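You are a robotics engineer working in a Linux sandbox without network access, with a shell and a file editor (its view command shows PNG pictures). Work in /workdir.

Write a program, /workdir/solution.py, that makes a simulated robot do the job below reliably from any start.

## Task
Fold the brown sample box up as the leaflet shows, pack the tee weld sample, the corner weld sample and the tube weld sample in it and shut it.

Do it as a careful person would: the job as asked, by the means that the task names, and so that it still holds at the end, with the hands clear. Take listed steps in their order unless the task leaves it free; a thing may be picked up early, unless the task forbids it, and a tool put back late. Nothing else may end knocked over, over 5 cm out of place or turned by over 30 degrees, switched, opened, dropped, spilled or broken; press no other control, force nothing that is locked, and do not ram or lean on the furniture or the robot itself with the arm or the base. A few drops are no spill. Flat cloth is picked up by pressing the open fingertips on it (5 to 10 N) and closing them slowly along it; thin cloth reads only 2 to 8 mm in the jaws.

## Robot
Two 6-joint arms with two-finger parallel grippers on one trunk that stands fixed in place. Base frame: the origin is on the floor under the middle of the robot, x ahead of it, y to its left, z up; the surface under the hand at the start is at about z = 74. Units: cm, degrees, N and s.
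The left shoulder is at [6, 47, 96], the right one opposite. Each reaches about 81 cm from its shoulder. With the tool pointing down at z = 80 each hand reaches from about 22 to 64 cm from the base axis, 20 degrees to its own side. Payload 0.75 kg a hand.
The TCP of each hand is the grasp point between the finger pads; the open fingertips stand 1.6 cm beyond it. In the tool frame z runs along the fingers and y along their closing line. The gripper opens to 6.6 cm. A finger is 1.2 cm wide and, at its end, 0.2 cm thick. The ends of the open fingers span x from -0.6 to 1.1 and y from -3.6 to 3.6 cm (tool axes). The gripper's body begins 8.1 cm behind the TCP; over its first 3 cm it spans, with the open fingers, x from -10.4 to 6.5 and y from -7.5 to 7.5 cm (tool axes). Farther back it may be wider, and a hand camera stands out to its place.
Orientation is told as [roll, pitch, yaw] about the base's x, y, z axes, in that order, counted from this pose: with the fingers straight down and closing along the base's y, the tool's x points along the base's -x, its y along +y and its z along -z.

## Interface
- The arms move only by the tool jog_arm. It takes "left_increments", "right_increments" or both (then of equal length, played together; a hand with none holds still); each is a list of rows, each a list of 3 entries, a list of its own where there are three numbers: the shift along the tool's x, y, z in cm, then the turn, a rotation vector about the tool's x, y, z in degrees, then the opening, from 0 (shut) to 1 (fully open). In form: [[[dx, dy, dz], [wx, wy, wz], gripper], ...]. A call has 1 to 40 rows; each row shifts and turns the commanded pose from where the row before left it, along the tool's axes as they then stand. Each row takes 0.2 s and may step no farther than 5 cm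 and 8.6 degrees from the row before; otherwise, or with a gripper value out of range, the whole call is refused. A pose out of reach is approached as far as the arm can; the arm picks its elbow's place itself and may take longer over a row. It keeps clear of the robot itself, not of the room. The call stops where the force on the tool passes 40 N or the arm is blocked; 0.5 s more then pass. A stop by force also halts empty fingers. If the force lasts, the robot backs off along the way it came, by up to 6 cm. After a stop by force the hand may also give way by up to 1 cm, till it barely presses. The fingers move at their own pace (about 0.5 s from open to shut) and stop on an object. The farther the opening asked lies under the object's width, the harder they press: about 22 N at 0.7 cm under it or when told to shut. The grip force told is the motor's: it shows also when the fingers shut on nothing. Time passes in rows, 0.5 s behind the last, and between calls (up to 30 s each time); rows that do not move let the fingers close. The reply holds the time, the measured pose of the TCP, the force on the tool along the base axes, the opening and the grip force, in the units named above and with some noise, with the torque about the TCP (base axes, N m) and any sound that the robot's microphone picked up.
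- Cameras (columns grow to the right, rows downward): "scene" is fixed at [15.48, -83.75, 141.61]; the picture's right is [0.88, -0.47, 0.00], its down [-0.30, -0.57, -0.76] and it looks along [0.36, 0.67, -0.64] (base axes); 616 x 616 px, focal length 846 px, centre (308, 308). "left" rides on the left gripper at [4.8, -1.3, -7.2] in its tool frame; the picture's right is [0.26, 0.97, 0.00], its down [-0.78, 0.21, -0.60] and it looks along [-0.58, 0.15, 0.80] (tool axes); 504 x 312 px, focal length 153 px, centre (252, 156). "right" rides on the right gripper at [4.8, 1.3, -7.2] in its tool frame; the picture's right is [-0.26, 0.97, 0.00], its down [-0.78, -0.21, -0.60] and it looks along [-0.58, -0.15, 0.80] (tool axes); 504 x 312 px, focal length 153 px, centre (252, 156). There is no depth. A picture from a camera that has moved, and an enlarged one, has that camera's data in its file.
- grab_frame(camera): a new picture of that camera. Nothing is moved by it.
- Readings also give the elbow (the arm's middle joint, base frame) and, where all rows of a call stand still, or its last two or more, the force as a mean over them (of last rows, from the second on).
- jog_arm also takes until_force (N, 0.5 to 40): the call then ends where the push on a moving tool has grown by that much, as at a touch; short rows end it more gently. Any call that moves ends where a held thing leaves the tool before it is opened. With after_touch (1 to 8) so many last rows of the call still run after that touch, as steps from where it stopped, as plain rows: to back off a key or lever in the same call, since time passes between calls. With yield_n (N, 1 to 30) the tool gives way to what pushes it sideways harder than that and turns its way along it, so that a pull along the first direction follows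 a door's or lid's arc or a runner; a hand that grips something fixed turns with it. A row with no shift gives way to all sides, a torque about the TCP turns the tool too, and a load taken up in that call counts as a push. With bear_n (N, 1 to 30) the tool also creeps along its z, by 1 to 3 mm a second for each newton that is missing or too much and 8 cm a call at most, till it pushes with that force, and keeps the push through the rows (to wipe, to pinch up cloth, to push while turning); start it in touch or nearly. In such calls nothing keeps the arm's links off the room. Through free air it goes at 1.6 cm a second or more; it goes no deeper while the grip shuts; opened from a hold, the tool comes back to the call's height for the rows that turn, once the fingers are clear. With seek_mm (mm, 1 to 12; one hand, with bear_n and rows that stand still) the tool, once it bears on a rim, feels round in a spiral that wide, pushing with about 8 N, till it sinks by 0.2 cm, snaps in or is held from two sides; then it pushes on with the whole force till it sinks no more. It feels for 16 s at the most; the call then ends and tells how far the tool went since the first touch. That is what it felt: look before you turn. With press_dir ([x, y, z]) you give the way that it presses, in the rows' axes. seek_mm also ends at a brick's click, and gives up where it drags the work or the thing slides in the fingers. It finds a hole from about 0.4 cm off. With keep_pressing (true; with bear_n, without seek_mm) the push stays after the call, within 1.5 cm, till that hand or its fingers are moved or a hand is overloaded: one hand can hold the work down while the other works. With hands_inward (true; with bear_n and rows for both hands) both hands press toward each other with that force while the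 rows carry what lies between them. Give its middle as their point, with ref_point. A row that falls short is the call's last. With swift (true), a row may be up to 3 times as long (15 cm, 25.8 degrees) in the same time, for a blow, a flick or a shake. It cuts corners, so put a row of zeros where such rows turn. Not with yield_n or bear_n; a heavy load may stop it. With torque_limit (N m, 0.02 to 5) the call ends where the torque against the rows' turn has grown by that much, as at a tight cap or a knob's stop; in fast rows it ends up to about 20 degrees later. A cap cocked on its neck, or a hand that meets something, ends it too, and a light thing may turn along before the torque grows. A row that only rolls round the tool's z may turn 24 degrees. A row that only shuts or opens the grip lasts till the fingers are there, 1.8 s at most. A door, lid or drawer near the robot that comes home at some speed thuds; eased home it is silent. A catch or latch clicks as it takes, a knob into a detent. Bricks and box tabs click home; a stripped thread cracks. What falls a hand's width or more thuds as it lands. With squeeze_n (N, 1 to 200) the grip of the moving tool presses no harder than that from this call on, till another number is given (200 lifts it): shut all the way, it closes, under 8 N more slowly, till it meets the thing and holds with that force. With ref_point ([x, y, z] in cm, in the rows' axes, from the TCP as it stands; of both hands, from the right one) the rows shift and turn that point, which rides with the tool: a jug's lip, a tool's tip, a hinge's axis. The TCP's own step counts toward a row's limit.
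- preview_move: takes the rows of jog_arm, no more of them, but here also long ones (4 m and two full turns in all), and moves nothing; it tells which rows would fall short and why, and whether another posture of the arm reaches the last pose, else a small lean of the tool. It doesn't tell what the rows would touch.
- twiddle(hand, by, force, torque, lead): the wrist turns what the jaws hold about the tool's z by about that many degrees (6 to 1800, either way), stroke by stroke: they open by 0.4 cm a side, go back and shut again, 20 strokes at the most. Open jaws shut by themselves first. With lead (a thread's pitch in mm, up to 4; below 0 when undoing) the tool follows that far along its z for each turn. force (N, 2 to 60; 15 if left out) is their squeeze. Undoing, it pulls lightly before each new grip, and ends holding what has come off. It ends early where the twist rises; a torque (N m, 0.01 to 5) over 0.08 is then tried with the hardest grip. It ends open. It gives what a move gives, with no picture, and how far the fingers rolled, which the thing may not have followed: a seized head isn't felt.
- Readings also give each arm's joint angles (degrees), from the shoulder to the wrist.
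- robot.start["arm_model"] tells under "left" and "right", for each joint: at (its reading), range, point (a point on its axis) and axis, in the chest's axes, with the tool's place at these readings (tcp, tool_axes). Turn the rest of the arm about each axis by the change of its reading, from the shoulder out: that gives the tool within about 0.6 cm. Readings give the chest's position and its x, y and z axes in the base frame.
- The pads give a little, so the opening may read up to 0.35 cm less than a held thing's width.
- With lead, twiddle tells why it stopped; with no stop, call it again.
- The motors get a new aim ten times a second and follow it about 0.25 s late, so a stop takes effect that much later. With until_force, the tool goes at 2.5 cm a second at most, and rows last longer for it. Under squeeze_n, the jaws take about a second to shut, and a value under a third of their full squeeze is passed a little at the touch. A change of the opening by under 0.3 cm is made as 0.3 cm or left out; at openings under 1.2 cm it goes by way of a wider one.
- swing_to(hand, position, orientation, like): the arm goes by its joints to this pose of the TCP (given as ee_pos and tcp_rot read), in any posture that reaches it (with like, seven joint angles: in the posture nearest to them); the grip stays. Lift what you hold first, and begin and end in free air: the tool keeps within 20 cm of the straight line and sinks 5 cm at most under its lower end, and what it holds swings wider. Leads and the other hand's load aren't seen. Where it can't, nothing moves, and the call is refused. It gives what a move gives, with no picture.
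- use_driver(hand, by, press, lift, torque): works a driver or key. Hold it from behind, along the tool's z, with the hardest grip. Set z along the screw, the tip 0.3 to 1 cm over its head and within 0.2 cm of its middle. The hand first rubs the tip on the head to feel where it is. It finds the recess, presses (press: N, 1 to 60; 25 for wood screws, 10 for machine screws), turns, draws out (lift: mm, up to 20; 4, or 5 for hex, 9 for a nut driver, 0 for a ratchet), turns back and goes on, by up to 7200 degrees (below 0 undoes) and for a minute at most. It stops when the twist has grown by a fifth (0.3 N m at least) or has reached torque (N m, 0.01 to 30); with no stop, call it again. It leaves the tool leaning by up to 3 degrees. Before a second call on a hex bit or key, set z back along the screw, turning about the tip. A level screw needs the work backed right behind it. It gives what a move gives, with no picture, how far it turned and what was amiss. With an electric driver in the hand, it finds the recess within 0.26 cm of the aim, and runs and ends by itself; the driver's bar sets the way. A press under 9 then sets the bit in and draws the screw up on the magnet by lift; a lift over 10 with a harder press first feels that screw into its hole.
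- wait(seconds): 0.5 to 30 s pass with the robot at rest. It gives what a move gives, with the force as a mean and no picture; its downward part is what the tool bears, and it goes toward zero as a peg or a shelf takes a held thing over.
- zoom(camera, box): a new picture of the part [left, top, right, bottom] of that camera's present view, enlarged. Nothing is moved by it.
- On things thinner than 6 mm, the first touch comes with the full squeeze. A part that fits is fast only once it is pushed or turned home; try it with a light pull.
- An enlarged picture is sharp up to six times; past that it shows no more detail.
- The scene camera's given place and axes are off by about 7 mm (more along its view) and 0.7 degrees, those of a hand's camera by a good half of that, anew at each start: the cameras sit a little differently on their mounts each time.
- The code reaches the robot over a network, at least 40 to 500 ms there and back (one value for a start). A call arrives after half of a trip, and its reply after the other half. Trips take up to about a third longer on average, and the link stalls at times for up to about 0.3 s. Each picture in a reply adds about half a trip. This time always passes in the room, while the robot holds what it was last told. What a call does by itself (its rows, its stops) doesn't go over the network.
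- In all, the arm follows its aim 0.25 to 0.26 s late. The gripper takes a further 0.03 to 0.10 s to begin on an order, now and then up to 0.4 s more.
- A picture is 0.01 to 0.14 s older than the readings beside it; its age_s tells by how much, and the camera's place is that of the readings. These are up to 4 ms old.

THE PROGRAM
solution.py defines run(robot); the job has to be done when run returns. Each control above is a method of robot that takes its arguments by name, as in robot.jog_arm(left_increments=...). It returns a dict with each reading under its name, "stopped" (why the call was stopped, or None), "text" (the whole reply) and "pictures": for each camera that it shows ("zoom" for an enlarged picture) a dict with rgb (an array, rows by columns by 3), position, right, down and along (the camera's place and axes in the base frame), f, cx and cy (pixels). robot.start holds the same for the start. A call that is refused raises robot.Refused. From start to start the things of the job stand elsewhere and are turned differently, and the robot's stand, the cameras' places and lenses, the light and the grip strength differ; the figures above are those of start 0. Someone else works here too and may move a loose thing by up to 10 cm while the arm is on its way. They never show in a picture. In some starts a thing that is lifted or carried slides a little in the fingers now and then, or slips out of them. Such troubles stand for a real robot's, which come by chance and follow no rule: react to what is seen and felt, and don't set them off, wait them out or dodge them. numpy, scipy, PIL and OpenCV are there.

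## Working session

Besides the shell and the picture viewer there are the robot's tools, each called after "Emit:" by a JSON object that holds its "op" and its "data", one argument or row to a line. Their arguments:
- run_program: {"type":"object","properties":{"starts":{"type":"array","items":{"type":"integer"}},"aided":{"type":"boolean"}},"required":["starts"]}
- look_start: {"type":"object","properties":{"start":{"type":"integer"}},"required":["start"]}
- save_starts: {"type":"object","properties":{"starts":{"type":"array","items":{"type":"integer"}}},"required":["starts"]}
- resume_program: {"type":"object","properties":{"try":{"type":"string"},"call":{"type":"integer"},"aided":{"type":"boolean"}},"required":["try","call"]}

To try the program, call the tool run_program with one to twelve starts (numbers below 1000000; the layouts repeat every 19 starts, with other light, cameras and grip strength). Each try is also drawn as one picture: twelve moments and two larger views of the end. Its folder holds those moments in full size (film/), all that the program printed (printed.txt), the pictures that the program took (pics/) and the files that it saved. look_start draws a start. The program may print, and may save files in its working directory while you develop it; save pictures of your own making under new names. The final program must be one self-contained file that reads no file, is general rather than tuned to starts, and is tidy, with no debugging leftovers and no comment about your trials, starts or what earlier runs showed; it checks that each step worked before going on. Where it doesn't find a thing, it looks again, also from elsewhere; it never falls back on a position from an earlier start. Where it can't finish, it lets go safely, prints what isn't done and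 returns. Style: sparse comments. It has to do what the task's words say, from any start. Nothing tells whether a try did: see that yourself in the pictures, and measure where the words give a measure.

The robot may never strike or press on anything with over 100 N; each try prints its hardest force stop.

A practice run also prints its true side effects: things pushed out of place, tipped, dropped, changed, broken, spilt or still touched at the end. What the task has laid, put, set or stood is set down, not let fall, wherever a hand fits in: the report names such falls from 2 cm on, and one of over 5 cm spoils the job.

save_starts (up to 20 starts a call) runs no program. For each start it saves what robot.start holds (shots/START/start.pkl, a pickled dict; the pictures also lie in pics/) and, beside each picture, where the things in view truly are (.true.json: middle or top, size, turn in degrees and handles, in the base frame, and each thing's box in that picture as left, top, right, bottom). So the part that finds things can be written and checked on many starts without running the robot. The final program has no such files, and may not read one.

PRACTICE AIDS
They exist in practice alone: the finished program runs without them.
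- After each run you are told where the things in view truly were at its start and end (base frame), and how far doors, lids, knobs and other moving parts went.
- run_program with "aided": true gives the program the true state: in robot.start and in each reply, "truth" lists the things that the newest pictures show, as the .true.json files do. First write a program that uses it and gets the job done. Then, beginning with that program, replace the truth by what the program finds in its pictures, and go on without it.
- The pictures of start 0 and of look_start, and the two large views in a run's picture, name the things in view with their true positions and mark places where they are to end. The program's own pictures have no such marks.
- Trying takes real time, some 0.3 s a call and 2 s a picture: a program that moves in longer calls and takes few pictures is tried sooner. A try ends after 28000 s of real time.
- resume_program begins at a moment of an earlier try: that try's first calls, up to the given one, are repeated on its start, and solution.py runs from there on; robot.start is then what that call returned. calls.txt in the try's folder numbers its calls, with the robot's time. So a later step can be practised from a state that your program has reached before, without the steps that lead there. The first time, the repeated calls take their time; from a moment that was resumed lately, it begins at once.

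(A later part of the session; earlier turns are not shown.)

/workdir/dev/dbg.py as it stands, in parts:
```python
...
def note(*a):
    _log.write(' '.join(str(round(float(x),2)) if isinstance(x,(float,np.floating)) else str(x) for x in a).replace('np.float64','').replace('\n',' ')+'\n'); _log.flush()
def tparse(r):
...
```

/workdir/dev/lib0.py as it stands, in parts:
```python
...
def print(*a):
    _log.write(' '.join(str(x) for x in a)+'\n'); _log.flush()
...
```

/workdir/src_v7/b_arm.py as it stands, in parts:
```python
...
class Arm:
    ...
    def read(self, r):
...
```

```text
truly, at the start (base frame, cm): brown sample box middle [44.8, -20.1, 74.1], turned 95.0 degrees; tee weld sample middle [27.0, -5.0, 75.0], turned 18.0 degrees; brown sample box inside top [44.6, -20.1, 74.3], turned 95.0 degrees; corner weld sample middle [36.0, 11.4, 75.0], turned -135.0 degrees; tube weld sample middle [27.6, -45.2, 75.0], turned -143.0 degrees; brown sample box left lid wing middle [30.7, -31.4, 74.1], turned to 0.0 degrees (shut 90.0, open 0.0); brown sample box left back ear middle [38.2, -31.8, 74.1], turned to 0.0 degrees (shut 90.0, open 0.0); brown sample box right back ear middle [36.3, -9.7, 74.1], turned to 0.0 degrees (shut 90.0, open 0.0); brown sample box right side middle [43.9, -9.0, 74.1], turned to 0.0 degrees (shut 90.0, open 0.0); brown sample box left side middle [45.7, -31.2, 74.1], turned to 0.0 degrees (shut 90.0, open 0.0); brown sample box right lid wing middle [29.0, -11.3, 74.1], turned to 0.0 degrees (shut 90.0, open 0.0); brown sample box lid middle [30.1, -21.4, 74.1], turned to -0.0 degrees (shut 90.0, open 0.0); brown sample box back wall middle [37.2, -20.8, 74.1], turned to -0.0 degrees (shut 90.0, open 0.0); brown sample box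 lid flap middle [23.5, -21.9, 74.1], turned to 0.0 degrees (shut 90.0, open 0.0); brown sample box right front ear middle [51.6, -8.4, 74.1], turned to -0.0 degrees (shut 90.0, open 0.0); brown sample box left front ear middle [53.4, -30.5, 74.1], turned to -0.0 degrees (shut 90.0, open 0.0)
truly, at the end (base frame, cm): brown sample box middle [35.6, -3.3, 74.1], turned -38.0 degrees; brown sample box inside top [35.7, -3.2, 74.3], turned -38.0 degrees; brown sample box wall top middle [32.3, -7.5, 78.1], turned to 80.0 degrees (shut 90.0, open 0.0); brown sample box front wall middle [32.1, -7.8, 76.1], turned to 89.3 degrees (shut 90.0, open 0.0); brown sample box inner wall middle [32.6, -7.2, 76.3], turned to 98.8 degrees (shut 90.0, open 0.0); brown sample box right side middle [42.8, -8.9, 76.1], turned to 91.8 degrees (shut 90.0, open 0.0); brown sample box right lid wing middle [42.6, -8.1, 76.3], turned to 98.8 degrees (shut 90.0, open 0.0); brown sample box left lid wing middle [29.3, 2.3, 76.3], turned to 98.8 degrees (shut 90.0, open 0.0); brown sample box lid middle [36.1, -2.8, 77.7], turned to 96.5 degrees (shut 90.0, open 0.0); brown sample box left side middle [28.5, 2.3, 76.1], turned to 91.2 degrees (shut 90.0, open 0.0); brown sample box back wall middle [39.2, 1.2, 76.1], turned to 87.1 degrees (shut 90.0, open 0.0)
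truly, parts that move: brown sample box left lid wing turns from 90 (shut) to 0 (open) degrees: 0 at the start, 0 to 172 on the way, 98.8 at the end; brown sample box left back ear turns from 90 (shut) to 0 (open) degrees: 0 at the start, -73 to 172 on the way, 103.2 at the end; brown sample box right back ear turns from 90 (shut) to 0 (open) degrees: 0 at the start, -71.9 to 172 on the way, 89.5 at the end; brown sample box right side turns from 90 (shut) to 0 (open) degrees: 0 at the start, 0 to 158.7 on the way, 91.8 at the end; brown sample box left side turns from 90 (shut) to 0 (open) degrees: 0 at the start, -0.3 to 159 on the way, 91.2 at the end; brown sample box right lid wing turns from 90 (shut) to 0 (open) degrees: 0 at the start, 0 to 172 on the way, 98.8 at the end; brown sample box lid turns from 90 (shut) to 0 (open) degrees: -0 at the start, -2.7 to 96.5 on the way, 96.5 at the end; brown sample box back wall turns from 90 (shut) to 0 (open) degrees: -0 at the start, -0.7 to 91.2 on the way, 87.1 at the end

start 219: the program ran to its end; ended at 327 s after 221 calls; force stops 0; side effects: none; picture: runs/109_start219/film.png
truly, at the start (base frame, cm): brown sample box middle [40.6, 12.9, 74.1], turned -64.0 degrees; tee weld sample middle [35.9, 34.5, 75.0], turned 124.0 degrees; brown sample box inside top [40.7, 13.0, 74.3], turned -64.0 degrees; corner weld sample middle [24.6, 31.6, 75.0], turned -96.0 degrees; tube weld sample middle [52.8, -5.5, 75.0], turned -95.0 degrees; sample box leaflet middle [62.1, 42.7, 87.3], turned -39.0 degrees; brown sample box inner wall middle [29.6, 7.6, 74.1], turned to 0.0 degrees (shut 90.0, open 0.0); brown sample box right front ear middle [38.4, -0.5, 74.1], turned to -0.0 degrees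 (shut 90.0, open 0.0); brown sample box left back ear middle [42.5, 26.2, 74.1], turned to 0.0 degrees (shut 90.0, open 0.0); brown sample box wall top middle [31.6, 8.6, 74.1], turned to -0.0 degrees (shut 90.0, open 0.0); brown sample box left lid wing middle [49.7, 28.5, 74.1], turned to 0.0 degrees (shut 90.0, open 0.0); brown sample box front wall middle [33.7, 9.6, 74.1], turned to -0.0 degrees (shut 90.0, open 0.0); brown sample box left side middle [35.7, 22.9, 74.1], turned to 0.0 degrees (shut 90.0, open 0.0); brown sample box right side middle [45.4, 2.9, 74.1], turned to 0.0 degrees (shut 90.0, open 0.0); brown sample box left front ear middle [28.8, 19.5, 74.1], turned to -0.0 degrees (shut 90.0, open 0.0); brown sample box lid middle [53.8, 19.3, 74.1], turned to -0.0 degrees (shut 90.0, open 0.0)
truly, at the end (base frame, cm): brown sample box middle [35.9, 12.3, 74.1], turned -54.0 degrees; tee weld sample middle [35.9, 34.5, 75.0], turned 124.0 degrees; brown sample box inside top [36.1, 12.4, 74.3], turned -54.0 degrees; corner weld sample middle [24.6, 31.6, 75.0], turned -96.0 degrees; tube weld sample middle [56.9, -15.6, 75.0], turned -96.0 degrees; brown sample box left back ear middle [35.5, 25.7, 74.2], turned to 0.3 degrees (shut 90.0, open 0.0); brown sample box left side middle [29.4, 21.3, 74.2], turned to 0.5 degrees (shut 90.0, open 0.0); brown sample box left lid wing middle [42.1, 29.3, 74.2], turned to 0.2 degrees (shut 90.0, open 0.0); brown sample box left front ear middle [23.2, 16.7, 74.2], turned to 0.6 degrees (shut 90.0, open 0.0); brown sample box back wall middle [42.1, 16.8, 74.2], turned to 0.1 degrees (shut 90.0, open 0.0); brown sample box lid middle [47.9, 21.0, 74.2], turned to -0.2 degrees (shut 90.0, open 0.0); brown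 sample box front wall middle [29.8, 7.8, 74.2], turned to 0.6 degrees (shut 90.0, open 0.0); brown sample box wall top middle [27.9, 6.5, 74.2], turned to 0.2 degrees (shut 90.0, open 0.0); brown sample box lid flap middle [53.2, 24.9, 74.2], turned to 0.1 degrees (shut 90.0, open 0.0); brown sample box inner wall middle [26.1, 5.2, 74.2], turned to 0.0 degrees (shut 90.0, open 0.0); sample box leaflet middle [62.1, 42.7, 87.3], turned -39.0 degrees
truly, parts that move: brown sample box inner wall turns from 90 (shut) to 0 (open) degrees: 0 at the start, 0 to 0 on the way, 0 at the end; brown sample box right front ear turns from 90 (shut) to 0 (open) degrees: -0 at the start, -0 to 0.1 on the way, 0 at the end; brown sample box left back ear turns from 90 (shut) to 0 (open) degrees: 0 at the start, 0 to 0.3 on the way, 0.3 at the end; brown sample box wall top turns from 90 (shut) to 0 (open) degrees: -0 at the start, -0 to 0.2 on the way, 0.2 at the end; brown sample box left lid wing turns from 90 (shut) to 0 (open) degrees: 0 at the start, 0 to 0.2 on the way, 0.2 at the end; brown sample box front wall turns from 90 (shut) to 0 (open) degrees: -0 at the start, -0 to 0.6 on the way, 0.6 at the end; brown sample box left side turns from 90 (shut) to 0 (open) degrees: 0 at the start, 0 to 0.5 on the way, 0.5 at the end; brown sample box right side turns from 90 (shut) to 0 (open) degrees: 0 at the start, 0 to 5.7 on the way, 0.3 at the end

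start 220: the program ran to its end; ended at 833 s after 507 calls; force stops 2, the hardest at 40 N; side effects: none; picture: runs/109_start220/film.png
truly, at the start (base frame, cm): brown sample box middle [37.9, 10.3, 74.1], turned -56.0 degrees; tee weld sample middle [35.7, 30.4, 75.0], turned 58.0 degrees; brown sample box inside top [38.0, 10.4, 74.3], turned -56.0 degrees; corner weld sample middle [25.5, 32.5, 75.0], turned -79.0 degrees; tube weld sample middle [52.6, -7.6, 75.0], turned 123.0 degrees; brown sample box right front ear middle [37.6, -3.2, 74.1], turned to -0.0 degrees (shut 90.0, open 0.0); brown sample box front wall middle [31.5, 6.1, 74.1], turned to -0.0 degrees (shut 90.0, open 0.0); brown sample box wall top middle [29.6, 4.8, 74.1], turned to -0.0 degrees (shut 90.0, open 0.0); brown sample box inner wall middle [27.7, 3.6, 74.1], turned to 0.0 degrees (shut 90.0, open 0.0); brown sample box right side middle [44.0, 1.1, 74.1], turned to 0.0 degrees (shut 90.0, open 0.0); brown sample box right back ear middle [50.3, 5.3, 74.1], turned to 0.0 degrees (shut 90.0, open 0.0); brown sample box back wall middle [44.2, 14.6, 74.1], turned to -0.0 degrees (shut 90.0, open 0.0); brown sample box left front ear middle [25.3, 15.3, 74.1], turned to -0.0 degrees (shut 90.0, open 0.0); brown sample box left side middle [31.7, 19.6, 74.1], turned to 0.0 degrees (shut 90.0, open 0.0); brown sample box left lid wing middle [44.7, 27.1, 74.1], turned to 0.0 degrees (shut 90.0, open 0.0); brown sample box right lid wing middle [55.9, 10.3, 74.1], turned to 0.0 degrees (shut 90.0, open 0.0)
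truly, at the end (base frame, cm): brown sample box middle [33.6, -0.2, 74.1], turned -40.0 degrees; brown sample box inside top [33.7, 0.0, 74.3], turned -40.0 degrees; brown sample box right front ear middle [35.3, -8.6, 76.0], turned to 89.5 degrees (shut 90.0, open 0.0); brown sample box left side middle [26.6, 5.7, 76.1], turned to 91.1 degrees (shut 90.0, open 0.0); brown sample box wall top middle [30.2, -4.3, 78.1], turned to 79.3 degrees (shut 90.0, open 0.0); brown sample box front wall middle [30.0, -4.5, 76.1], turned to 89.3 degrees (shut 90.0, open 0.0); brown sample box inner wall middle [30.4, -4.0, 76.3], turned to 99.5 degrees (shut 90.0, open 0.0); brown sample box lid flap middle [30.7, -3.6, 76.2], turned to 84.5 degrees (shut 90.0, open 0.0); brown sample box back wall middle [37.3, 4.3, 76.1], turned to 86.9 degrees (shut 90.0, open 0.0); brown sample box right side middle [40.6, -6.0, 76.1], turned to 91.1 degrees (shut 90.0, open 0.0); brown sample box right lid wing middle [40.5, -5.2, 76.5], turned to 97.7 degrees (shut 90.0, open 0.0); brown sample box lid middle [34.1, 0.4, 77.9], turned to 94.8 degrees (shut 90.0, open 0.0); sample box leaflet middle [69.9, 34.8, 87.3], turned -38.0 degrees
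truly, parts that move: brown sample box right front ear turns from 90 (shut) to 0 (open) degrees: -0 at the start, -60.1 to 166.1 on the way, 89.5 at the end; brown sample box front wall turns from 90 (shut) to 0 (open) degrees: -0 at the start, -0 to 91.6 on the way, 89.3 at the end; brown sample box wall top turns from 90 (shut) to 0 (open) degrees: -0 at the start, -0 to 98.6 on the way, 79.3 at the end; brown sample box inner wall turns from 90 (shut) to 0 (open) degrees: 0 at the start, 0 to 110.7 on the way, 99.5 at the end; brown sample box right side turns from 90 (shut) to 0 (open) degrees: 0 at the start, 0 to 154.2 on the way, 91.1 at the end; brown sample box right back ear turns from 90 (shut) to 0 (open) degrees: 0 at the start, -60 to 172 on the way, 90.6 at the end; brown sample box back wall turns from 90 (shut) to 0 (open) degrees: -0 at the start, -1 to 91 on the way, 86.9 at the end; brown sample box left front ear turns from 90 (shut) to 0 (open) degrees: -0 at the start, -72.1 to 166.4 on the way, 89.5 at the end
```

```bash
cd /workdir && cat > dev/tr.sh <<'EOF'
#!/bin/sh
cd /workdir; for r in runs/$1_*; do echo "== $(basename $r): $(grep -c STEP $r/log.txt) steps; retries: $(grep -E '^STEP .* [1-9]$' $r/log.txt | awk '{printf "%s-%s ", $2,$4}')"; grep -E "TROUBLE|GAVE|CRASH" $r/log.txt | cut -c1-${W:-130} | uniq -c | head -${2:-6}; done
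EOF
chmod +x dev/tr.sh; dev/tr.sh 109; grep -E "spotted|sample" runs/109_start212/log.txt | grep -v "sample?" | cut -c1-200 | head -40; cat src/h_pack.py
```

```text
== 109_start200: 25 steps; retries: fold-side pack-tee 
      1 TROUBLE pack the tee sample a hand was stopped: stopped in row 3 (left hand): the held thing left the tool; the commanded pose is 
== 109_start204: 27 steps; retries: fold-side fold-side 
      1 TROUBLE fold a side up a hand was stopped: stopped in row 7 (right hand): the force on the tool passed its limit at 40 N (the read
== 109_start205: 27 steps; retries: put-corner fold-side 
== 109_start212: 29 steps; retries: fold-side fold-side fold-ear fold-ear raise-front lock-front 
== 109_start213: 24 steps; retries: 
== 109_start214: 23 steps; retries: fold-side 
== 109_start215: 25 steps; retries: fold-side fold-side 
== 109_start216: 29 steps; retries: fold-side pack-tee pack-tee pack-corner 
== 109_start217: 18 steps; retries: fold-side fold-ear lock-front lock-front lock-front lock-front lock-front lock-front 
      1 TROUBLE fold a side up a hand was stopped: stopped in row 25 (left hand): the force on the tool passed its limit at 40 N (the read
      4 TROUBLE lock the front wall a hand was stopped: stopped in row 4 (right hand): the force on the tool passed its limit at 40 N (the
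      1 TROUBLE lock the front wall the inner wall does not go down
      1 TROUBLE lock the front wall a hand was stopped: stopped in row 2 (right hand): the force on the tool passed its limit at 40 N (the
      1 TROUBLE lock the front wall a hand was stopped: stopped in row 8 (right hand): the force on the tool passed its limit at 40 N (the
      1 GAVE UP could not lock the front wall
== 109_start218: 30 steps; retries: fold-side fold-ear fold-ear pack-tee pack-tee pack-tee 
      2 TROUBLE fold an ear in the hands cannot get at the box
      1 TROUBLE pack the tee sample the tee sample is not in the jaws
== 109_start219: 11 steps; retries: fold-side fold-side fold-side fold-side fold-side fold-side fold-side fold-side 
      1 TROUBLE fold a side up a hand was stopped: stopped in row 7 (right hand): the arm was blocked (hand on something outside); the com
      5 TROUBLE fold a side up a hand was stopped: stopped in row 6 (right hand): the arm was blocked (hand on something outside); the com
      1 GAVE UP could not fold a side up
== 109_start220: 26 steps; retries: put-tube put-tube lock-front 
      1 TROUBLE put the tube sample aside the tube sample is not in the jaws
      1 TROUBLE lock the front wall a hand was stopped: stopped in row 1 (right hand): the force on the tool passed its limit at 40 N (the
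      1 TROUBLE shut the lid a hand was stopped: stopped in row 13 (left hand): the force on the tool passed its limit at 40 N (the readin
  spotted #21 t=24 corner [27.  34.3 74. ] err[-1.   0.7  1. ] tube [55.1 -0.5 20. ] err[ 0.   1.2 90. ] tee [21.6 23.4  0. ] err[-0.7  0.6  1. ]
STEP put the tube sample aside 0
  spotted #25 t=59 tube [55.2 -0.3 20. ] err[ 0.1  1.4 90. ]
  spotted #34 t=73 tube [ 54.9 -17.5  20. ] err[ 0.5  1.3 89. ] corner [ 46.8 -13.7 230. ] err[ 18.8 -47.3 157. ]
STEP pack the tee sample 0
  spotted #527 t=778 tee [21.5 23.4  0. ] err[-0.8  0.6  1. ]
  spotted #537 t=799 tee [31.3  1.  58. ] err[  0.1   0.9 182. ]
STEP pack the corner sample 0
  spotted #544 t=807 tube [ 54.8 -17.4  20. ] err[ 0.4  1.4 89. ]
  spotted #549 t=812 tube [ 54.9 -17.5  20. ] err[ 0.5  1.3 89. ] corner [31.6  0.7 56. ] err[  3.6 -32.9 -17. ]
STEP pack the tube sample 0
  spotted #556 t=818 tube [ 54.9 -17.4  22. ] err[ 0.5  1.4 91. ]
  spotted #565 t=834 tube [39.7 -5.1 58. ] err[ 0.2  0.9 92. ] corner [31.5  0.5 58. ] err[  3.5 -33.1 -15. ]
# ---------------------------------------------------------------- the samples

SLOTS = {'tee': (-5, 0.3), 'corner': (0, 0.3), 'tube': (5, 0.3)}
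JAWS = {'tee': (0.1, 2.4), 'corner': (0.1, 2.4), 'tube': (1.8, 4.6)}
GRIP_TILTS = [(a, 0) for a in (0, 15, -15, 28, -28, 40, -40)] + list(product((0, 20, -20), (9, -9, 18, -18)))
DETOURS = [[]] + [[(x * s, y) for x, y in stops[first:]] for s in SIDES for first in (0, 1)
                  for stops in ([(13.8, 24), (13.8, 7), (9, 0.5)], [(19, 18), (19, 0)])]


class Packer(Lidder):
    def carry_line(self, name, goal, via):
        """The places (x, y, yaw), in the box's axes, by which a sample gets to a goal."""
        start = vec(*self.box.local((*self.samples[name][:2], TABLE))[:2], wrap(self.samples[name][2] - self.box.place[2]))
        stops, t = np.array([start[:2], *via, goal[:2]]), np.linspace(0, 1, 12)
        along = np.r_[0, np.cumsum(length(np.diff(stops, axis=0)) + 0.01)]
        return np.stack([*(np.interp(t * along[-1], along, c) for c in stops.T), start[2] + (goal[2] - start[2]) * t], 1)

    def transfer_way(self, name, course, turned, tilt):
        """The jaws take a sample by its upright part and carry it low, round the lid and over the wall."""
        R, way = tool(turned) @ ry(tilt[0]), []
        low, line = 0.85 + lowest(R), self.carry_line(name, *course)
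        skews = tilt[1] * np.linspace(1, -2, len(line)).clip(0)
        for (x, y, _), A, skew, S in zip(line, rz(line[:, 2]), skews, rx(skews)):
            high = (5 if self.locked and abs(x) < 20 and abs(y) < 17 else 2.8) + abs(skew) / 20
            way.append((vec(x, y, low + high) + A[:, 1] * SAMPLES[name][2], A @ R @ S, 0, NO_PUSH))
        first, last = ((vec(*p[:2], low + abs(R[2, 1]) * JAWS[name][1] / 4), R, JAWS[name][1] / SPAN, NO_PUSH) for p, R, _, _ in (way[0], way[-1]))
        return [(first[0] + UP * 7, *first[1:]), first, *way, last]

    def plan_transfer(self, name, goals, vias):
        def clear(course):
            load = np.array([(*self.box.world((x, y, 5.8)), 4) for x, y, _ in self.carry_line(name, *course)])
            return self.inland(load).min() > min(2, *self.inland(load[[0, -1]])) - 0.5 and apart(load[1:], np.r_[lid, self.leaflet]) > 0

        best, walls, lid = (-np.inf, None), self.card_balls(above=1), self.card_balls(above=4.6)
        courses = list(filter(clear, product(goals, vias)))
        if not courses:
            return None
        ways = Ways(partial(self.transfer_way, name), lambda course, turned, tilt: abs(tilt[0]) / 14 + abs(tilt[1]) / 8 + len(course[1]) / 6,
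                    courses, range(0, 360, 45 if name == 'tube' else 180), GRIP_TILTS)
        ways.cost += length(np.diff(ways.p, axis=1)).sum(1) / 40 + length(np.diff(ways.R[..., 0], axis=1)).sum(1) / 5
        for hand in HANDS:
            other = self.rig[OTHER[hand]]
            idle = other.balls(other.solve(*self.aside(other.name)[:2]), 1)
            kinds, bodies, margins = self.postures(hand, ways)
            scores = np.minimum(margins, 3) - ways.cost[kinds] - self.whim * self.rng.random(len(kinds))
            for i in np.argsort(-scores):
                if scores[i] > best[0]:
                    balls = np.linspace(bodies[i, :-1, 0], bodies[i, 1:, 0], 3, endpoint=False)
                    gap = min(apart(balls, lid).min() - 0.5, apart(balls[..., 6:, :], walls).min(), apart(balls, idle).min() - 1)
                    if gap > 0:
                        best = max(best, (scores[i] + min(gap - 2, 0), (hand, ways.kinds[kinds[i]])), key=lambda b: b[0])
        return best[1]

    def peer(self, hand, spot, askew):
        """A hand's goal above a spot, its jaws turned as near as may be to a bearing."""
        ways = Ways(lambda facing, lean, towards: [(self.box.local(vec(*spot[:2], TABLE + 10)), self.box.axes.T @ tool(facing, lean, towards), 1, NO_PUSH)],
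                    lambda facing, lean, towards: lean / 25 + abs(sin(facing - askew)) * 2, range(0, 360, 20), (0, 20, 40), range(0, 360, 45))
        kinds, bodies, margins = self.postures(hand, ways)
        if len(kinds):
            arm = self.rig[hand]
            turned = np.abs(arm.solve(self.box.world(ways.p[kinds, 0]), self.box.axes @ ways.R[kinds, 0]) - arm.q).max(1)
            margins = np.minimum(margins, apart(bodies[:, 0, 0], self.card_balls(above=1)))
            return ways.way(*ways.kinds[kinds[(np.minimum(margins, 3) - ways.cost[kinds] - turned / 200).argmax()]])[0]

    def search(self, name):
        """Looks for a sample round its last known place, then all over the table."""
        last = self.samples.pop(name, None)
        spots = [] if last is None else [last]
        for spot in spots + [(32, 25), (32, -25), (48, 18), (48, -18), (35, 0), (55, 0), (30, 42), (30, -42), (50, -38)]:
            hand, views = HANDS[int(spot[1] < 0)], []
            for askew in (0, 90):
                goal = self.peer(hand, spot, askew)
                if goal:
                    self.hover(**{hand: (goal[0] + UP * 5, *goal[1:]), OTHER[hand]: self.local_aside(OTHER[hand])})
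                    views.append(self.view(hand))
            if name in self.spot_samples(views + [self.view('scene')]):
                return
        raise Trouble('the %s sample is not to be found' % name)

    def elbow_room(self, name, spots, card):
        """How far spots lie from whatever a sample should not touch, and how far from the nearer shoulder."""
        things = [(card, 6.3), (self.leaflet, 9)] + [(place[None], 8) for other, place in self.samples.items() if other != name]
        slack = np.min([gap_to(points, spots) - gap for points, gap in things] + [self.inland(spots) - 4.5, spots[:, 0] - 24], 0)
        return slack, gap_to(np.array([arm.shoulder for arm in self.rig.arms.values()]), spots)

    def nudge_plan(self, name):
        def way(heading, facing, lean, towards):
            R, ahead = tool(heading + facing, lean, heading + towards), bearing(heading)
            p = self.box.local(start + bearing(yaw + 90) * SAMPLES[name][2]) + UP * (0.8 + lowest(R)) - ahead * (2.3 + 1.1 * (name == 'tube'))
            return [(p + ahead * far + UP * z, R, 0.2, NO_PUSH) for far, z in ((0, 7), (0, 0), (8.5, 0), (7.5, 0), (7.5, 7))]

        start, yaw = vec(*self.samples[name][:2], TABLE), self.samples[name][2]
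        headings = yaw + (np.arange(0, 360, 20) if name == 'tube' else vec(65, 90, 115, -65, -90, -115))
        slack, reach = self.elbow_room(name, start + 7 * rz(headings)[..., 0], self.box.spots())
        headings = headings[np.argsort(np.abs(reach - 42) - 3 * np.minimum(slack, 0))[:3]] - self.box.place[2]
        return Ways(way, lambda heading, facing, lean, towards: lean / 20 + abs(sin(facing)) + (heading != headings[0]),
                    headings, range(0, 360, 45), (10, 25, 40, 55), range(0, 360, 30), check=slice(3))

    def nudge(self, name):
        """Pushes a sample that no hand can grip where it lies some way along the table."""
        ways = self.nudge_plan(name)
        choice = self.share(ways)
        if not choice:
            raise Trouble('no hand can reach the %s sample' % name)
        note('nudge', choice)
        hand, way = choice[1], ways.way(*choice[2])
        self.let_go()
        self.hover(**{hand: way[0], OTHER[hand]: self.local_aside(OTHER[hand])})
        self.go(**{hand: way[1:]}, step=0.8)
        self.samples[name][:2] += 7 * bearing(choice[2][0] + self.box.place[2])[:2]
        self.search(name)

    def transfer(self, name, choice):
        if not choice:
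            return self.nudge(name)
        (hand, kind), expected = choice, self.samples[name]
        note('transfer', name, choice)
        arm, way = self.rig[hand], self.transfer_way(name, *kind)
        self.let_go()
        self.hover(**{hand: self.peer(hand, expected, expected[2] + 90) or way[0], OTHER[hand]: self.local_aside(OTHER[hand])})
        views = [self.view(hand)]
        self.hover(**{hand: (*way[0][:2], 0.8)})
        if name not in self.spot_samples(views + [self.view(hand)], expected):
            return self.search(name)
        place, period = self.samples[name], {'tee': 180, 'corner': 360, 'tube': 90}[name]
        place[2] -= period * np.round((place[2] - expected[2]) / period)
        if Box(place).off(expected) > 4:
            return
        way, (x, y, yaw) = self.transfer_way(name, *kind), kind[0][0]
        self.go(**{hand: [(way[1][0] + UP * 3, *way[1][1:]), way[1]]}, free=True)
        self.go(**{hand: (None, None, 0)}, rest=3)
        self.rig.carrying = hand
        try:
            for leg, step in ((way[2], 1), (way[3:-1], 1.6), ((way[-1][0] + UP * 1.2,), 1), ((way[-1][0] + UP * 0.1 + UP * 0.2 * bool(self.locked),), 0.5)):
                note('  gap', arm.gap)
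                if arm.gap < JAWS[name][0]:
                    raise Trouble('the %s sample is not in the jaws' % name)
                self.go(**{hand: leg}, step=step, free=step > 0.5)
        except Trouble:
            if arm.gap > JAWS[name][0]:
                k = 2 + np.argmin([length(point[0][:2] - self.tip(hand)[:2]) for point in way[2:-1]])
                self.go(**{hand: way[k:1:-1] + [(way[1][0] + UP * 0.1,)]}, step=1)
            self.samples[name] = vec(*arm.pose()[0][:2], place[2])
            raise
        self.rig.carrying = None
        self.samples[name] = vec(*self.box.world((x, y, 0))[:2], self.box.place[2] + yaw)
        self.go(**{hand: [(None, None, way[-1][2] * 0.85), (), (), (way[-1][0] + UP * 9,)]})
        self.go(**{hand: (None, None, 0.8)})
        if name not in self.spot_samples([self.view(hand)], self.samples[name]):
            self.search(name)

    def packed(self, name):
        if name not in self.samples:
            return False
        x, y, yaw = self.samples[name]
        corners = self.box.local(vec(x, y, TABLE) + sample_parts(name)[0] @ rz(-yaw))
        return (np.abs(corners[:, :2] - (0, 0.2)) < (8.2, 4.2)).all()

    def plan_rest(self, name, swept, liking):
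        """The way to the best liked of the free spots that lie clear of the card."""
        spots, yaw = GRID[::5, ::5].reshape(-1, 3), wrap(self.samples[name][2] - self.box.place[2])
        slack, reach = self.elbow_room(name, spots, swept)
        slack = np.min([slack, reach - 22, 65 - reach], 0)
        costs = gap_to(liking[None], spots) - 5 * np.minimum(slack, 2) + 2 * np.maximum(reach - 56, 0)
        spots = spots[slack > 0][np.argsort(costs[slack > 0])]
        for i in range(0, min(len(spots), 64), 8):
            choice = self.plan_transfer(name, [(*self.box.local(spot)[:2], yaw + twist) for spot in spots[i:i + 8] for twist in (0, 60, -60)], [[]])
            if choice:
                return choice

    def pack(self, name):
        """Takes a sample to its place in the box or, if no hand can do that, to a spot nearer to it."""
        if name not in self.samples:
            return self.search(name)
        self.relook()
        goals = [(*SLOTS[name], yaw) for yaw in range(-270, 271, 90 if name == 'tube' else 180)]
        self.transfer(name, self.plan_transfer(name, goals, DETOURS) or self.plan_rest(name, self.box.spots(), self.box.origin))

    def in_the_way(self, name, swept):
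        return name not in self.samples or gap_to(swept, self.samples[name]) < 5.5 - self.whim

    def park(self, name, swept):
        """Sets a sample down clear of where the card will be."""
        if name not in self.samples:
            return self.search(name)
        self.transfer(name, self.plan_rest(name, swept, self.samples[name]))
```

```bash
cd /workdir && sed -n 236,300p src/d_sight.py; grep -E "sample\?" runs/109_start212/log.txt | cut -c1-120 | head -30; cat runs/109_*/log.txt runs/104_*/log.txt | grep -c "sample?"
```

```text
        return np.zeros((0, 4))
    face = np.array([(a, 0.5 * b + 2, 0.866 * b - 1) for a in np.linspace(-19, 19, 11) for b in np.linspace(1, 28, 8)])
    return np.c_[vec(*best[1:4]) + face @ rz(best[4]).T, np.full(len(face), 3.3)]


SAMPLES = {'tee': (3, 2, 0), 'corner': (3, 1.6, 1.45), 'tube': (2, 2, 0)}


def sample_parts(name):
    """The corners of a sample's plate and of its upright part."""
    a, b, y = SAMPLES[name]
    upright = rz(np.arange(0, 360, 20))[..., 0] * 1.3 if name == 'tube' else np.array(list(product((-a, a), (y - 0.15, y + 0.15), [0])))
    return np.array(list(product((-a, a), (-b, b), (0, 0.3)))), np.r_[upright, upright + 2 * UP]


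def sample_pattern(eye, name, yaw):
    """Weights, a millimetre apart on the table, that reward table or card round the sample's shape and punish them within."""
    shape = np.zeros((121, 121), np.uint8)
    for part, value in zip(sample_parts(name), (3, 1)):
        corners = part @ rz(-yaw)
        flat = (eye + (corners - eye) * eye[2] / (eye[2] - corners[:, 2:]))[:, 1::-1]
        cv2.fillConvexPoly(shape, cv2.convexHull(np.round(160 * (flat + 6)).astype(np.int32)), value, shift=4)
    within = cv2.erode(shape, np.ones((3, 3))).astype(np.float32)
    around = (cv2.dilate(shape, np.ones((9, 9))) > 0) & (shape == 0)
    return (around / around.sum() - 2 * within / within.sum()).astype(np.float32)


def fit_sample(views, name, spot):
    """How well a sample matches the views near a spot, near 1 at best, and its place."""
    place, cells = vec(*spot[:2], 0), np.moveaxis(np.mgrid[-80:81, -80:81, :1][..., 0], 0, -1) / 10
    for twists in (np.arange(0, {'tee': 180, 'corner': 360, 'tube': 90}[name], 10), np.arange(-8, 9, 2)):
        origin = vec(*place[:2], TABLE)
        patches = [sample(view.ground, view.project(origin + cells)) for view in views]
        match = np.mean([[cv2.matchTemplate(patch, sample_pattern(view.eye - origin, name, place[2] + twist), cv2.TM_CCORR)
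                          for twist in twists] for view, patch in zip(views, patches)], 0)
        k, i, j = np.unravel_index(match.argmax(), match.shape)
        place = place + (i / 10 - 2, j / 10 - 2, twists[k])
    return match.max(), name, place


def find_samples(views, box, allowed, known):
    """The places of the samples that the views show, within the allowed cells of the grid."""
    radius = length(np.mgrid[-10:11, -10:11].T / 2)
    disc, ring = ((k / k.sum()).astype(np.float32) for k in (radius < 1.6, (radius > 4) & (radius < 5)))
    maps = [from_above(view, view.ground, 0.5) for view in views]
    hints = np.array([(1 - cv2.filter2D(m, -1, disc))**3 * cv2.filter2D(m, -1, ring) for m in maps])
    hint, found, frames = np.sort(hints, 0)[-3:].mean(0) * allowed, {}, box.frames()
    for _ in range(7):
        cell = np.unravel_index(hint.argmax(), hint.shape)
        if hint[cell] < 0.1:
            break
        spot = GRID[cell] + UP
        hint[length(GRID - GRID[cell]) < 3.5] = 0
        clear = [(h, v) for h, v in zip(hints[:, cell[0], cell[1]], views)
                 if v.shows(v.project(spot), 12) and card_depth(frames, v.eye, (spot - v.eye)[None])[0] > 1]
        chosen = [v for _, v in sorted(clear, key=lambda c: -c[0] * c[1].f / length(spot - c[1].eye))[:4]]
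        if chosen:
            fits = [fit_sample(chosen, name, spot[:2]) for name in SAMPLES]
            match, name, place = max(fits, key=lambda f: f[0] + 0.1 * (f[1] in known and length(known[f[1]][:2] - spot[:2]) < 2.5))
            if match > 0.42: note('   sample?', spot[:2], len(chosen), name, place, vec(*[f[0] for f in fits]))
            if match > found.get(name, (0.5,))[0]:
                found[name] = (match, place)
    return {name: place for name, (_, place) in found.items()}


   sample? [26.5 34. ] 4 corner [27.  34.3 74. ] [0.33 0.63 0.27]
   sample? [55.5 -0.5] 4 tube [55.1 -0.5 20. ] [0.39 0.4  0.5 ]
   sample? [22. 24.] 4 tee [21.6 23.4  0. ] [0.62 0.47 0.53]
   sample? [55.  0.] 2 tube [55.2 -0.3 20. ] [0.34 0.3  0.91]
   sample? [61.5 -4. ] 1 corner [59.8 -3.5 70. ] [0.42 0.49 0.37]
   sample? [41.5 -3. ] 1 corner [42.2 -2.1 44. ] [0.41 0.47 0.46]
   sample? [ 54.5 -17.5] 1 tube [ 54.9 -17.5  20. ] [0.4  0.37 0.87]
   sample? [ 47.5 -13. ] 1 corner [ 46.8 -13.7 230. ] [0.46 0.51 0.41]
   sample? [ 61.5 -20. ] 1 corner [ 60.1 -20.3  66. ] [0.39 0.47 0.35]
   sample? [ 41.5 -19. ] 1 corner [ 41.8 -18.1  30. ] [0.4  0.45 0.44]
   sample? [ 40.5 -11.5] 1 corner [ 36.8 -11.8  74. ] [0.34 0.47 0.35]
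   sample? [21.  23.5] 2 tee [21.5 23.4  0. ] [0.96 0.73 0.74]
   sample? [29.5 20. ] 1 corner [ 29.7  19.3 130. ] [0.3  0.5  0.39]
   sample? [26.5 33. ] 1 corner [26.8 34.2 74. ] [0.33 0.46 0.34]
   sample? [34.5 15. ] 1 corner [ 34.4  15.4 136. ] [0.38 0.48 0.42]
   sample? [31.5  1. ] 1 tee [31.3  1.  58. ] [0.92 0.64 0.7 ]
   sample? [27.5 14. ] 1 corner [ 27.1  14.8 312. ] [0.34 0.46 0.31]
   sample? [ 54.5 -17. ] 1 tube [ 54.8 -17.4  20. ] [0.56 0.6  0.79]
   sample? [ 60.5 -15. ] 1 corner [ 60.6 -14.8  22. ] [0.35 0.44 0.35]
   sample? [ 37. -15.] 1 corner [ 35.8 -14.6 338. ] [0.36 0.46 0.36]
   sample? [ 33.5 -14.5] 1 corner [ 35.8 -14.6 338. ] [0.36 0.46 0.36]
   sample? [ 54.5 -17. ] 3 tube [ 54.9 -17.5  20. ] [0.46 0.41 0.77]
   sample? [31.  0.] 1 corner [31.6  0.7 56. ] [0.65 0.85 0.49]
   sample? [ 55. -17.] 2 tube [ 54.9 -17.4  22. ] [0.38 0.34 0.92]
   sample? [39.5 -5. ] 1 tube [39.7 -5.1 58. ] [0.41 0.36 0.91]
   sample? [31.  -0.5] 1 corner [31.5  0.5 58. ] [0.67 0.61 0.67]
   sample? [ 47.5 -10. ] 1 corner [ 47.5 -11.  118. ] [0.36 0.44 0.36]
   sample? [ 50.  -12.5] 1 corner [ 47.5 -11.  118. ] [0.36 0.44 0.36]
698
```

```bash
cd /workdir && cat > dev/x33.py <<'EOF'
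import re,glob,sys,numpy as np,collections
V=lambda s:np.array([float(x) for x in s.split()])
rows=[]
for f in [g for p in sys.argv[1:] for g in sorted(glob.glob('runs/%s_*/log.txt'%p))]:
    L=open(f).read().split('\n'); true=[]
    for l in L:
        if 'spotted' in l:
            for n,p,e in re.findall(r'(tee|corner|tube) \[([^\]]*)\] err\[([^\]]*)\]',l): true.append((n,(V(p)-V(e))[:2]))
    first=True;pend=[]
    for l in L:
        m=re.match(r'\s+sample\? \[([^\]]*)\] (\d) (\w+) \[([^\]]*)\] \[([^\]]*)\]',l)
        if m:
            p=V(m.group(4))[:2]; s=V(m.group(5)); near=[n for n,t in true if np.linalg.norm(t-p)<2.2]
            rows.append((f[5:-8],first,int(m.group(2)),m.group(3),s[['tee','corner','tube'].index(m.group(3))],'right' if m.group(3) in near else 'wrongname' if near else 'phantom',p,s))
        if 'spotted' in l: first=False
for first in (True,False):
  for kind in ('right','wrongname','phantom'):
    s=[r[4] for r in rows if r[1]==first and r[5]==kind]
    print('survey' if first else 'close',kind,len(s),np.histogram(s,[0.4,.45,.5,.55,.6,.65,.7,.75,.8,.9,2])[0])
for r in rows:
    if r[5]!='right' and r[4]>0.52: print(r)
EOF
python3 dev/x33.py 094 095 098 099 104 109 | sed 's/np.float64//; s/array//g' | cut -c1-140; sed -n 8,45p src/d_sight.py
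```

```text
survey right 210 [ 2 10  8 18 27 35 32 38 40  0]
survey wrongname 8 [1 4 3 0 0 0 0 0 0 0]
survey phantom 3 [2 1 0 0 0 0 0 0 0 0]
close right 796 [  7  26  11  17  19  28  30  21 200 437]
close wrongname 20 [4 9 0 2 1 1 1 1 1 0]
close phantom 696 [322 361  12   1   0   0   0   0   0   0]
('094_start107', True, 4, 'tee', (0.54), 'wrongname', ([43.4, 34.6]), ([0.54, 0.42, 0.25]))
('094_start107', False, 1, 'corner', (0.54), 'phantom', ([ 77. , -17.8]), ([0.43, 0.54, 0.26]))
('104_start204', False, 2, 'tube', (0.67), 'wrongname', ([56.8, 17.5]), ([0.63, 0.56, 0.67]))
('104_start204', False, 1, 'corner', (0.58), 'phantom', ([30.1, 58.6]), ([0.29, 0.58, 0.17]))
('104_start206', False, 2, 'tee', (0.55), 'wrongname', ([30.2, 25.1]), ([0.55, 0.54, 0.38]))
('104_start209', False, 1, 'tube', (0.71), 'wrongname', ([ 26.5, -46.9]), ([0.66, 0.55, 0.71]))
('109_start212', False, 1, 'corner', (0.85), 'wrongname', ([31.6,  0.7]), ([0.65, 0.85, 0.49]))
('109_start212', False, 1, 'corner', (0.61), 'wrongname', ([31.5,  0.5]), ([0.67, 0.61, 0.67]))
('109_start216', False, 2, 'tee', (0.75), 'wrongname', ([63.3, 20.2]), ([0.75, 0.55, 0.61]))
('109_start218', False, 1, 'tube', (0.55), 'wrongname', ([28.5, 22.7]), ([0.44, 0.45, 0.55]))
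def balanced(rgb):
    """A picture without its colour cast, which the table top gives away."""
    some = rgb[::3, ::3].reshape(-1, 3)
    some = some[some.sum(1) > 150] + 1.
    tints, usual = np.log(some / some[:, 1:2]), TEAL
    for spread in (0.2, 0.12):
        usual = np.median(np.r_[tints[length(tints - usual) < spread], [usual] * 100], 0)
    return (rgb * np.exp(TEAL - usual)).astype(np.float32)


def sample(image, uv, order=1):
    return map_coordinates(image, [uv[..., 1] - 0.5, uv[..., 0] - 0.5], order=order)


class View:
    """A picture, sorted into card and table, with the pose that its camera is believed to have."""

    def __init__(self, picture, arm=None):
        self.f, self.centre, self.arm = picture['f'], vec(picture['cx'], picture['cy']), arm
        self.eye = vec(*picture['position'])
        self.axes = np.stack([picture['right'], picture['down'], picture['along']], 1)
        self.given = (self.eye, self.axes)
        if arm:
            p, R = arm.told
            self.q, self.gap = arm.q, arm.gap
            self.given = ((self.eye - p) @ R - TIP, R.T @ self.axes)
        self.rgb = balanced(picture['rgb'])
        r, g, b = cv2.split(cv2.GaussianBlur(self.rgb, (0, 0), 0.7))
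        total = r + g + b + 1
        self.card = (r - b > 0.1 * total) & (r > g) & (g > b) & (r > 45)
        self.table = (g - r > 0.06 * total) & (b - r > 0.05 * total) & (total > 90)
        self.brown = self.card & (r - b > 0.15 * total)
        self.paper = (r >= b - 0.02 * total) & (r - b < 0.12 * total) & (total > 270)
        tints = (((g + b) / 2 - r) / total, self.table), ((r - b) / total, self.card)
        self.ground = np.max([tint / np.median(np.r_[tint[mask], [0.2] * 200]) * 2.5 - 0.9 for tint, mask in tints], 0).clip(0, 1).astype(np.float32)
        self.kind = self.card.astype(np.float32) - self.table
        self.tone = self.rgb[..., 0] - 0.3 * self.rgb[..., 2]
```

```bash
cd /workdir && ls && wc -l src/*.py && cat dev/mk.sh && cat dev/tr.sh
```

```text
__pycache__
dev
pics
runs
shots
solution.py
src
src_v1
src_v2
src_v3
src_v4
src_v5
src_v6
src_v7
start0
    85 src/a_math.py
   223 src/b_arm.py
   114 src/c_box.py
   352 src/d_sight.py
   414 src/e_job.py
   335 src/f_fold.py
   205 src/g_lid.py
   187 src/h_pack.py
   176 src/i_all.py
  2091 total
#!/bin/sh
# mk.sh [UNTIL] ["checkpoint.pkl ..."] [extra.py]
cd /workdir; cat src/*.py dev/dbg.py $3 > solution.py
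python3 - "$1" $2 >> solution.py <<'EOP'
import sys,base64,zlib,pickle
print('UNTIL=%r'%sys.argv[1])
B=[open(f,'rb').read() for f in sys.argv[2:]]
print('STATE=%r'%([base64.b64encode(zlib.compress(b)).decode() for b in B] or None))
for f,b in zip(sys.argv[2:],B): print(f,'resume at call',pickle.loads(b)['n'],file=sys.stderr)
EOP
python3 -m py_compile solution.py
#!/bin/sh
cd /workdir; for r in runs/$1_*; do echo "== $(basename $r): $(grep -c STEP $r/log.txt) steps; retries: $(grep -E '^STEP .* [1-9]$' $r/log.txt | awk '{printf "%s-%s ", $2,$4}')"; grep -E "TROUBLE|GAVE|CRASH" $r/log.txt | cut -c1-${W:-130} | uniq -c | head -${2:-6}; done
```

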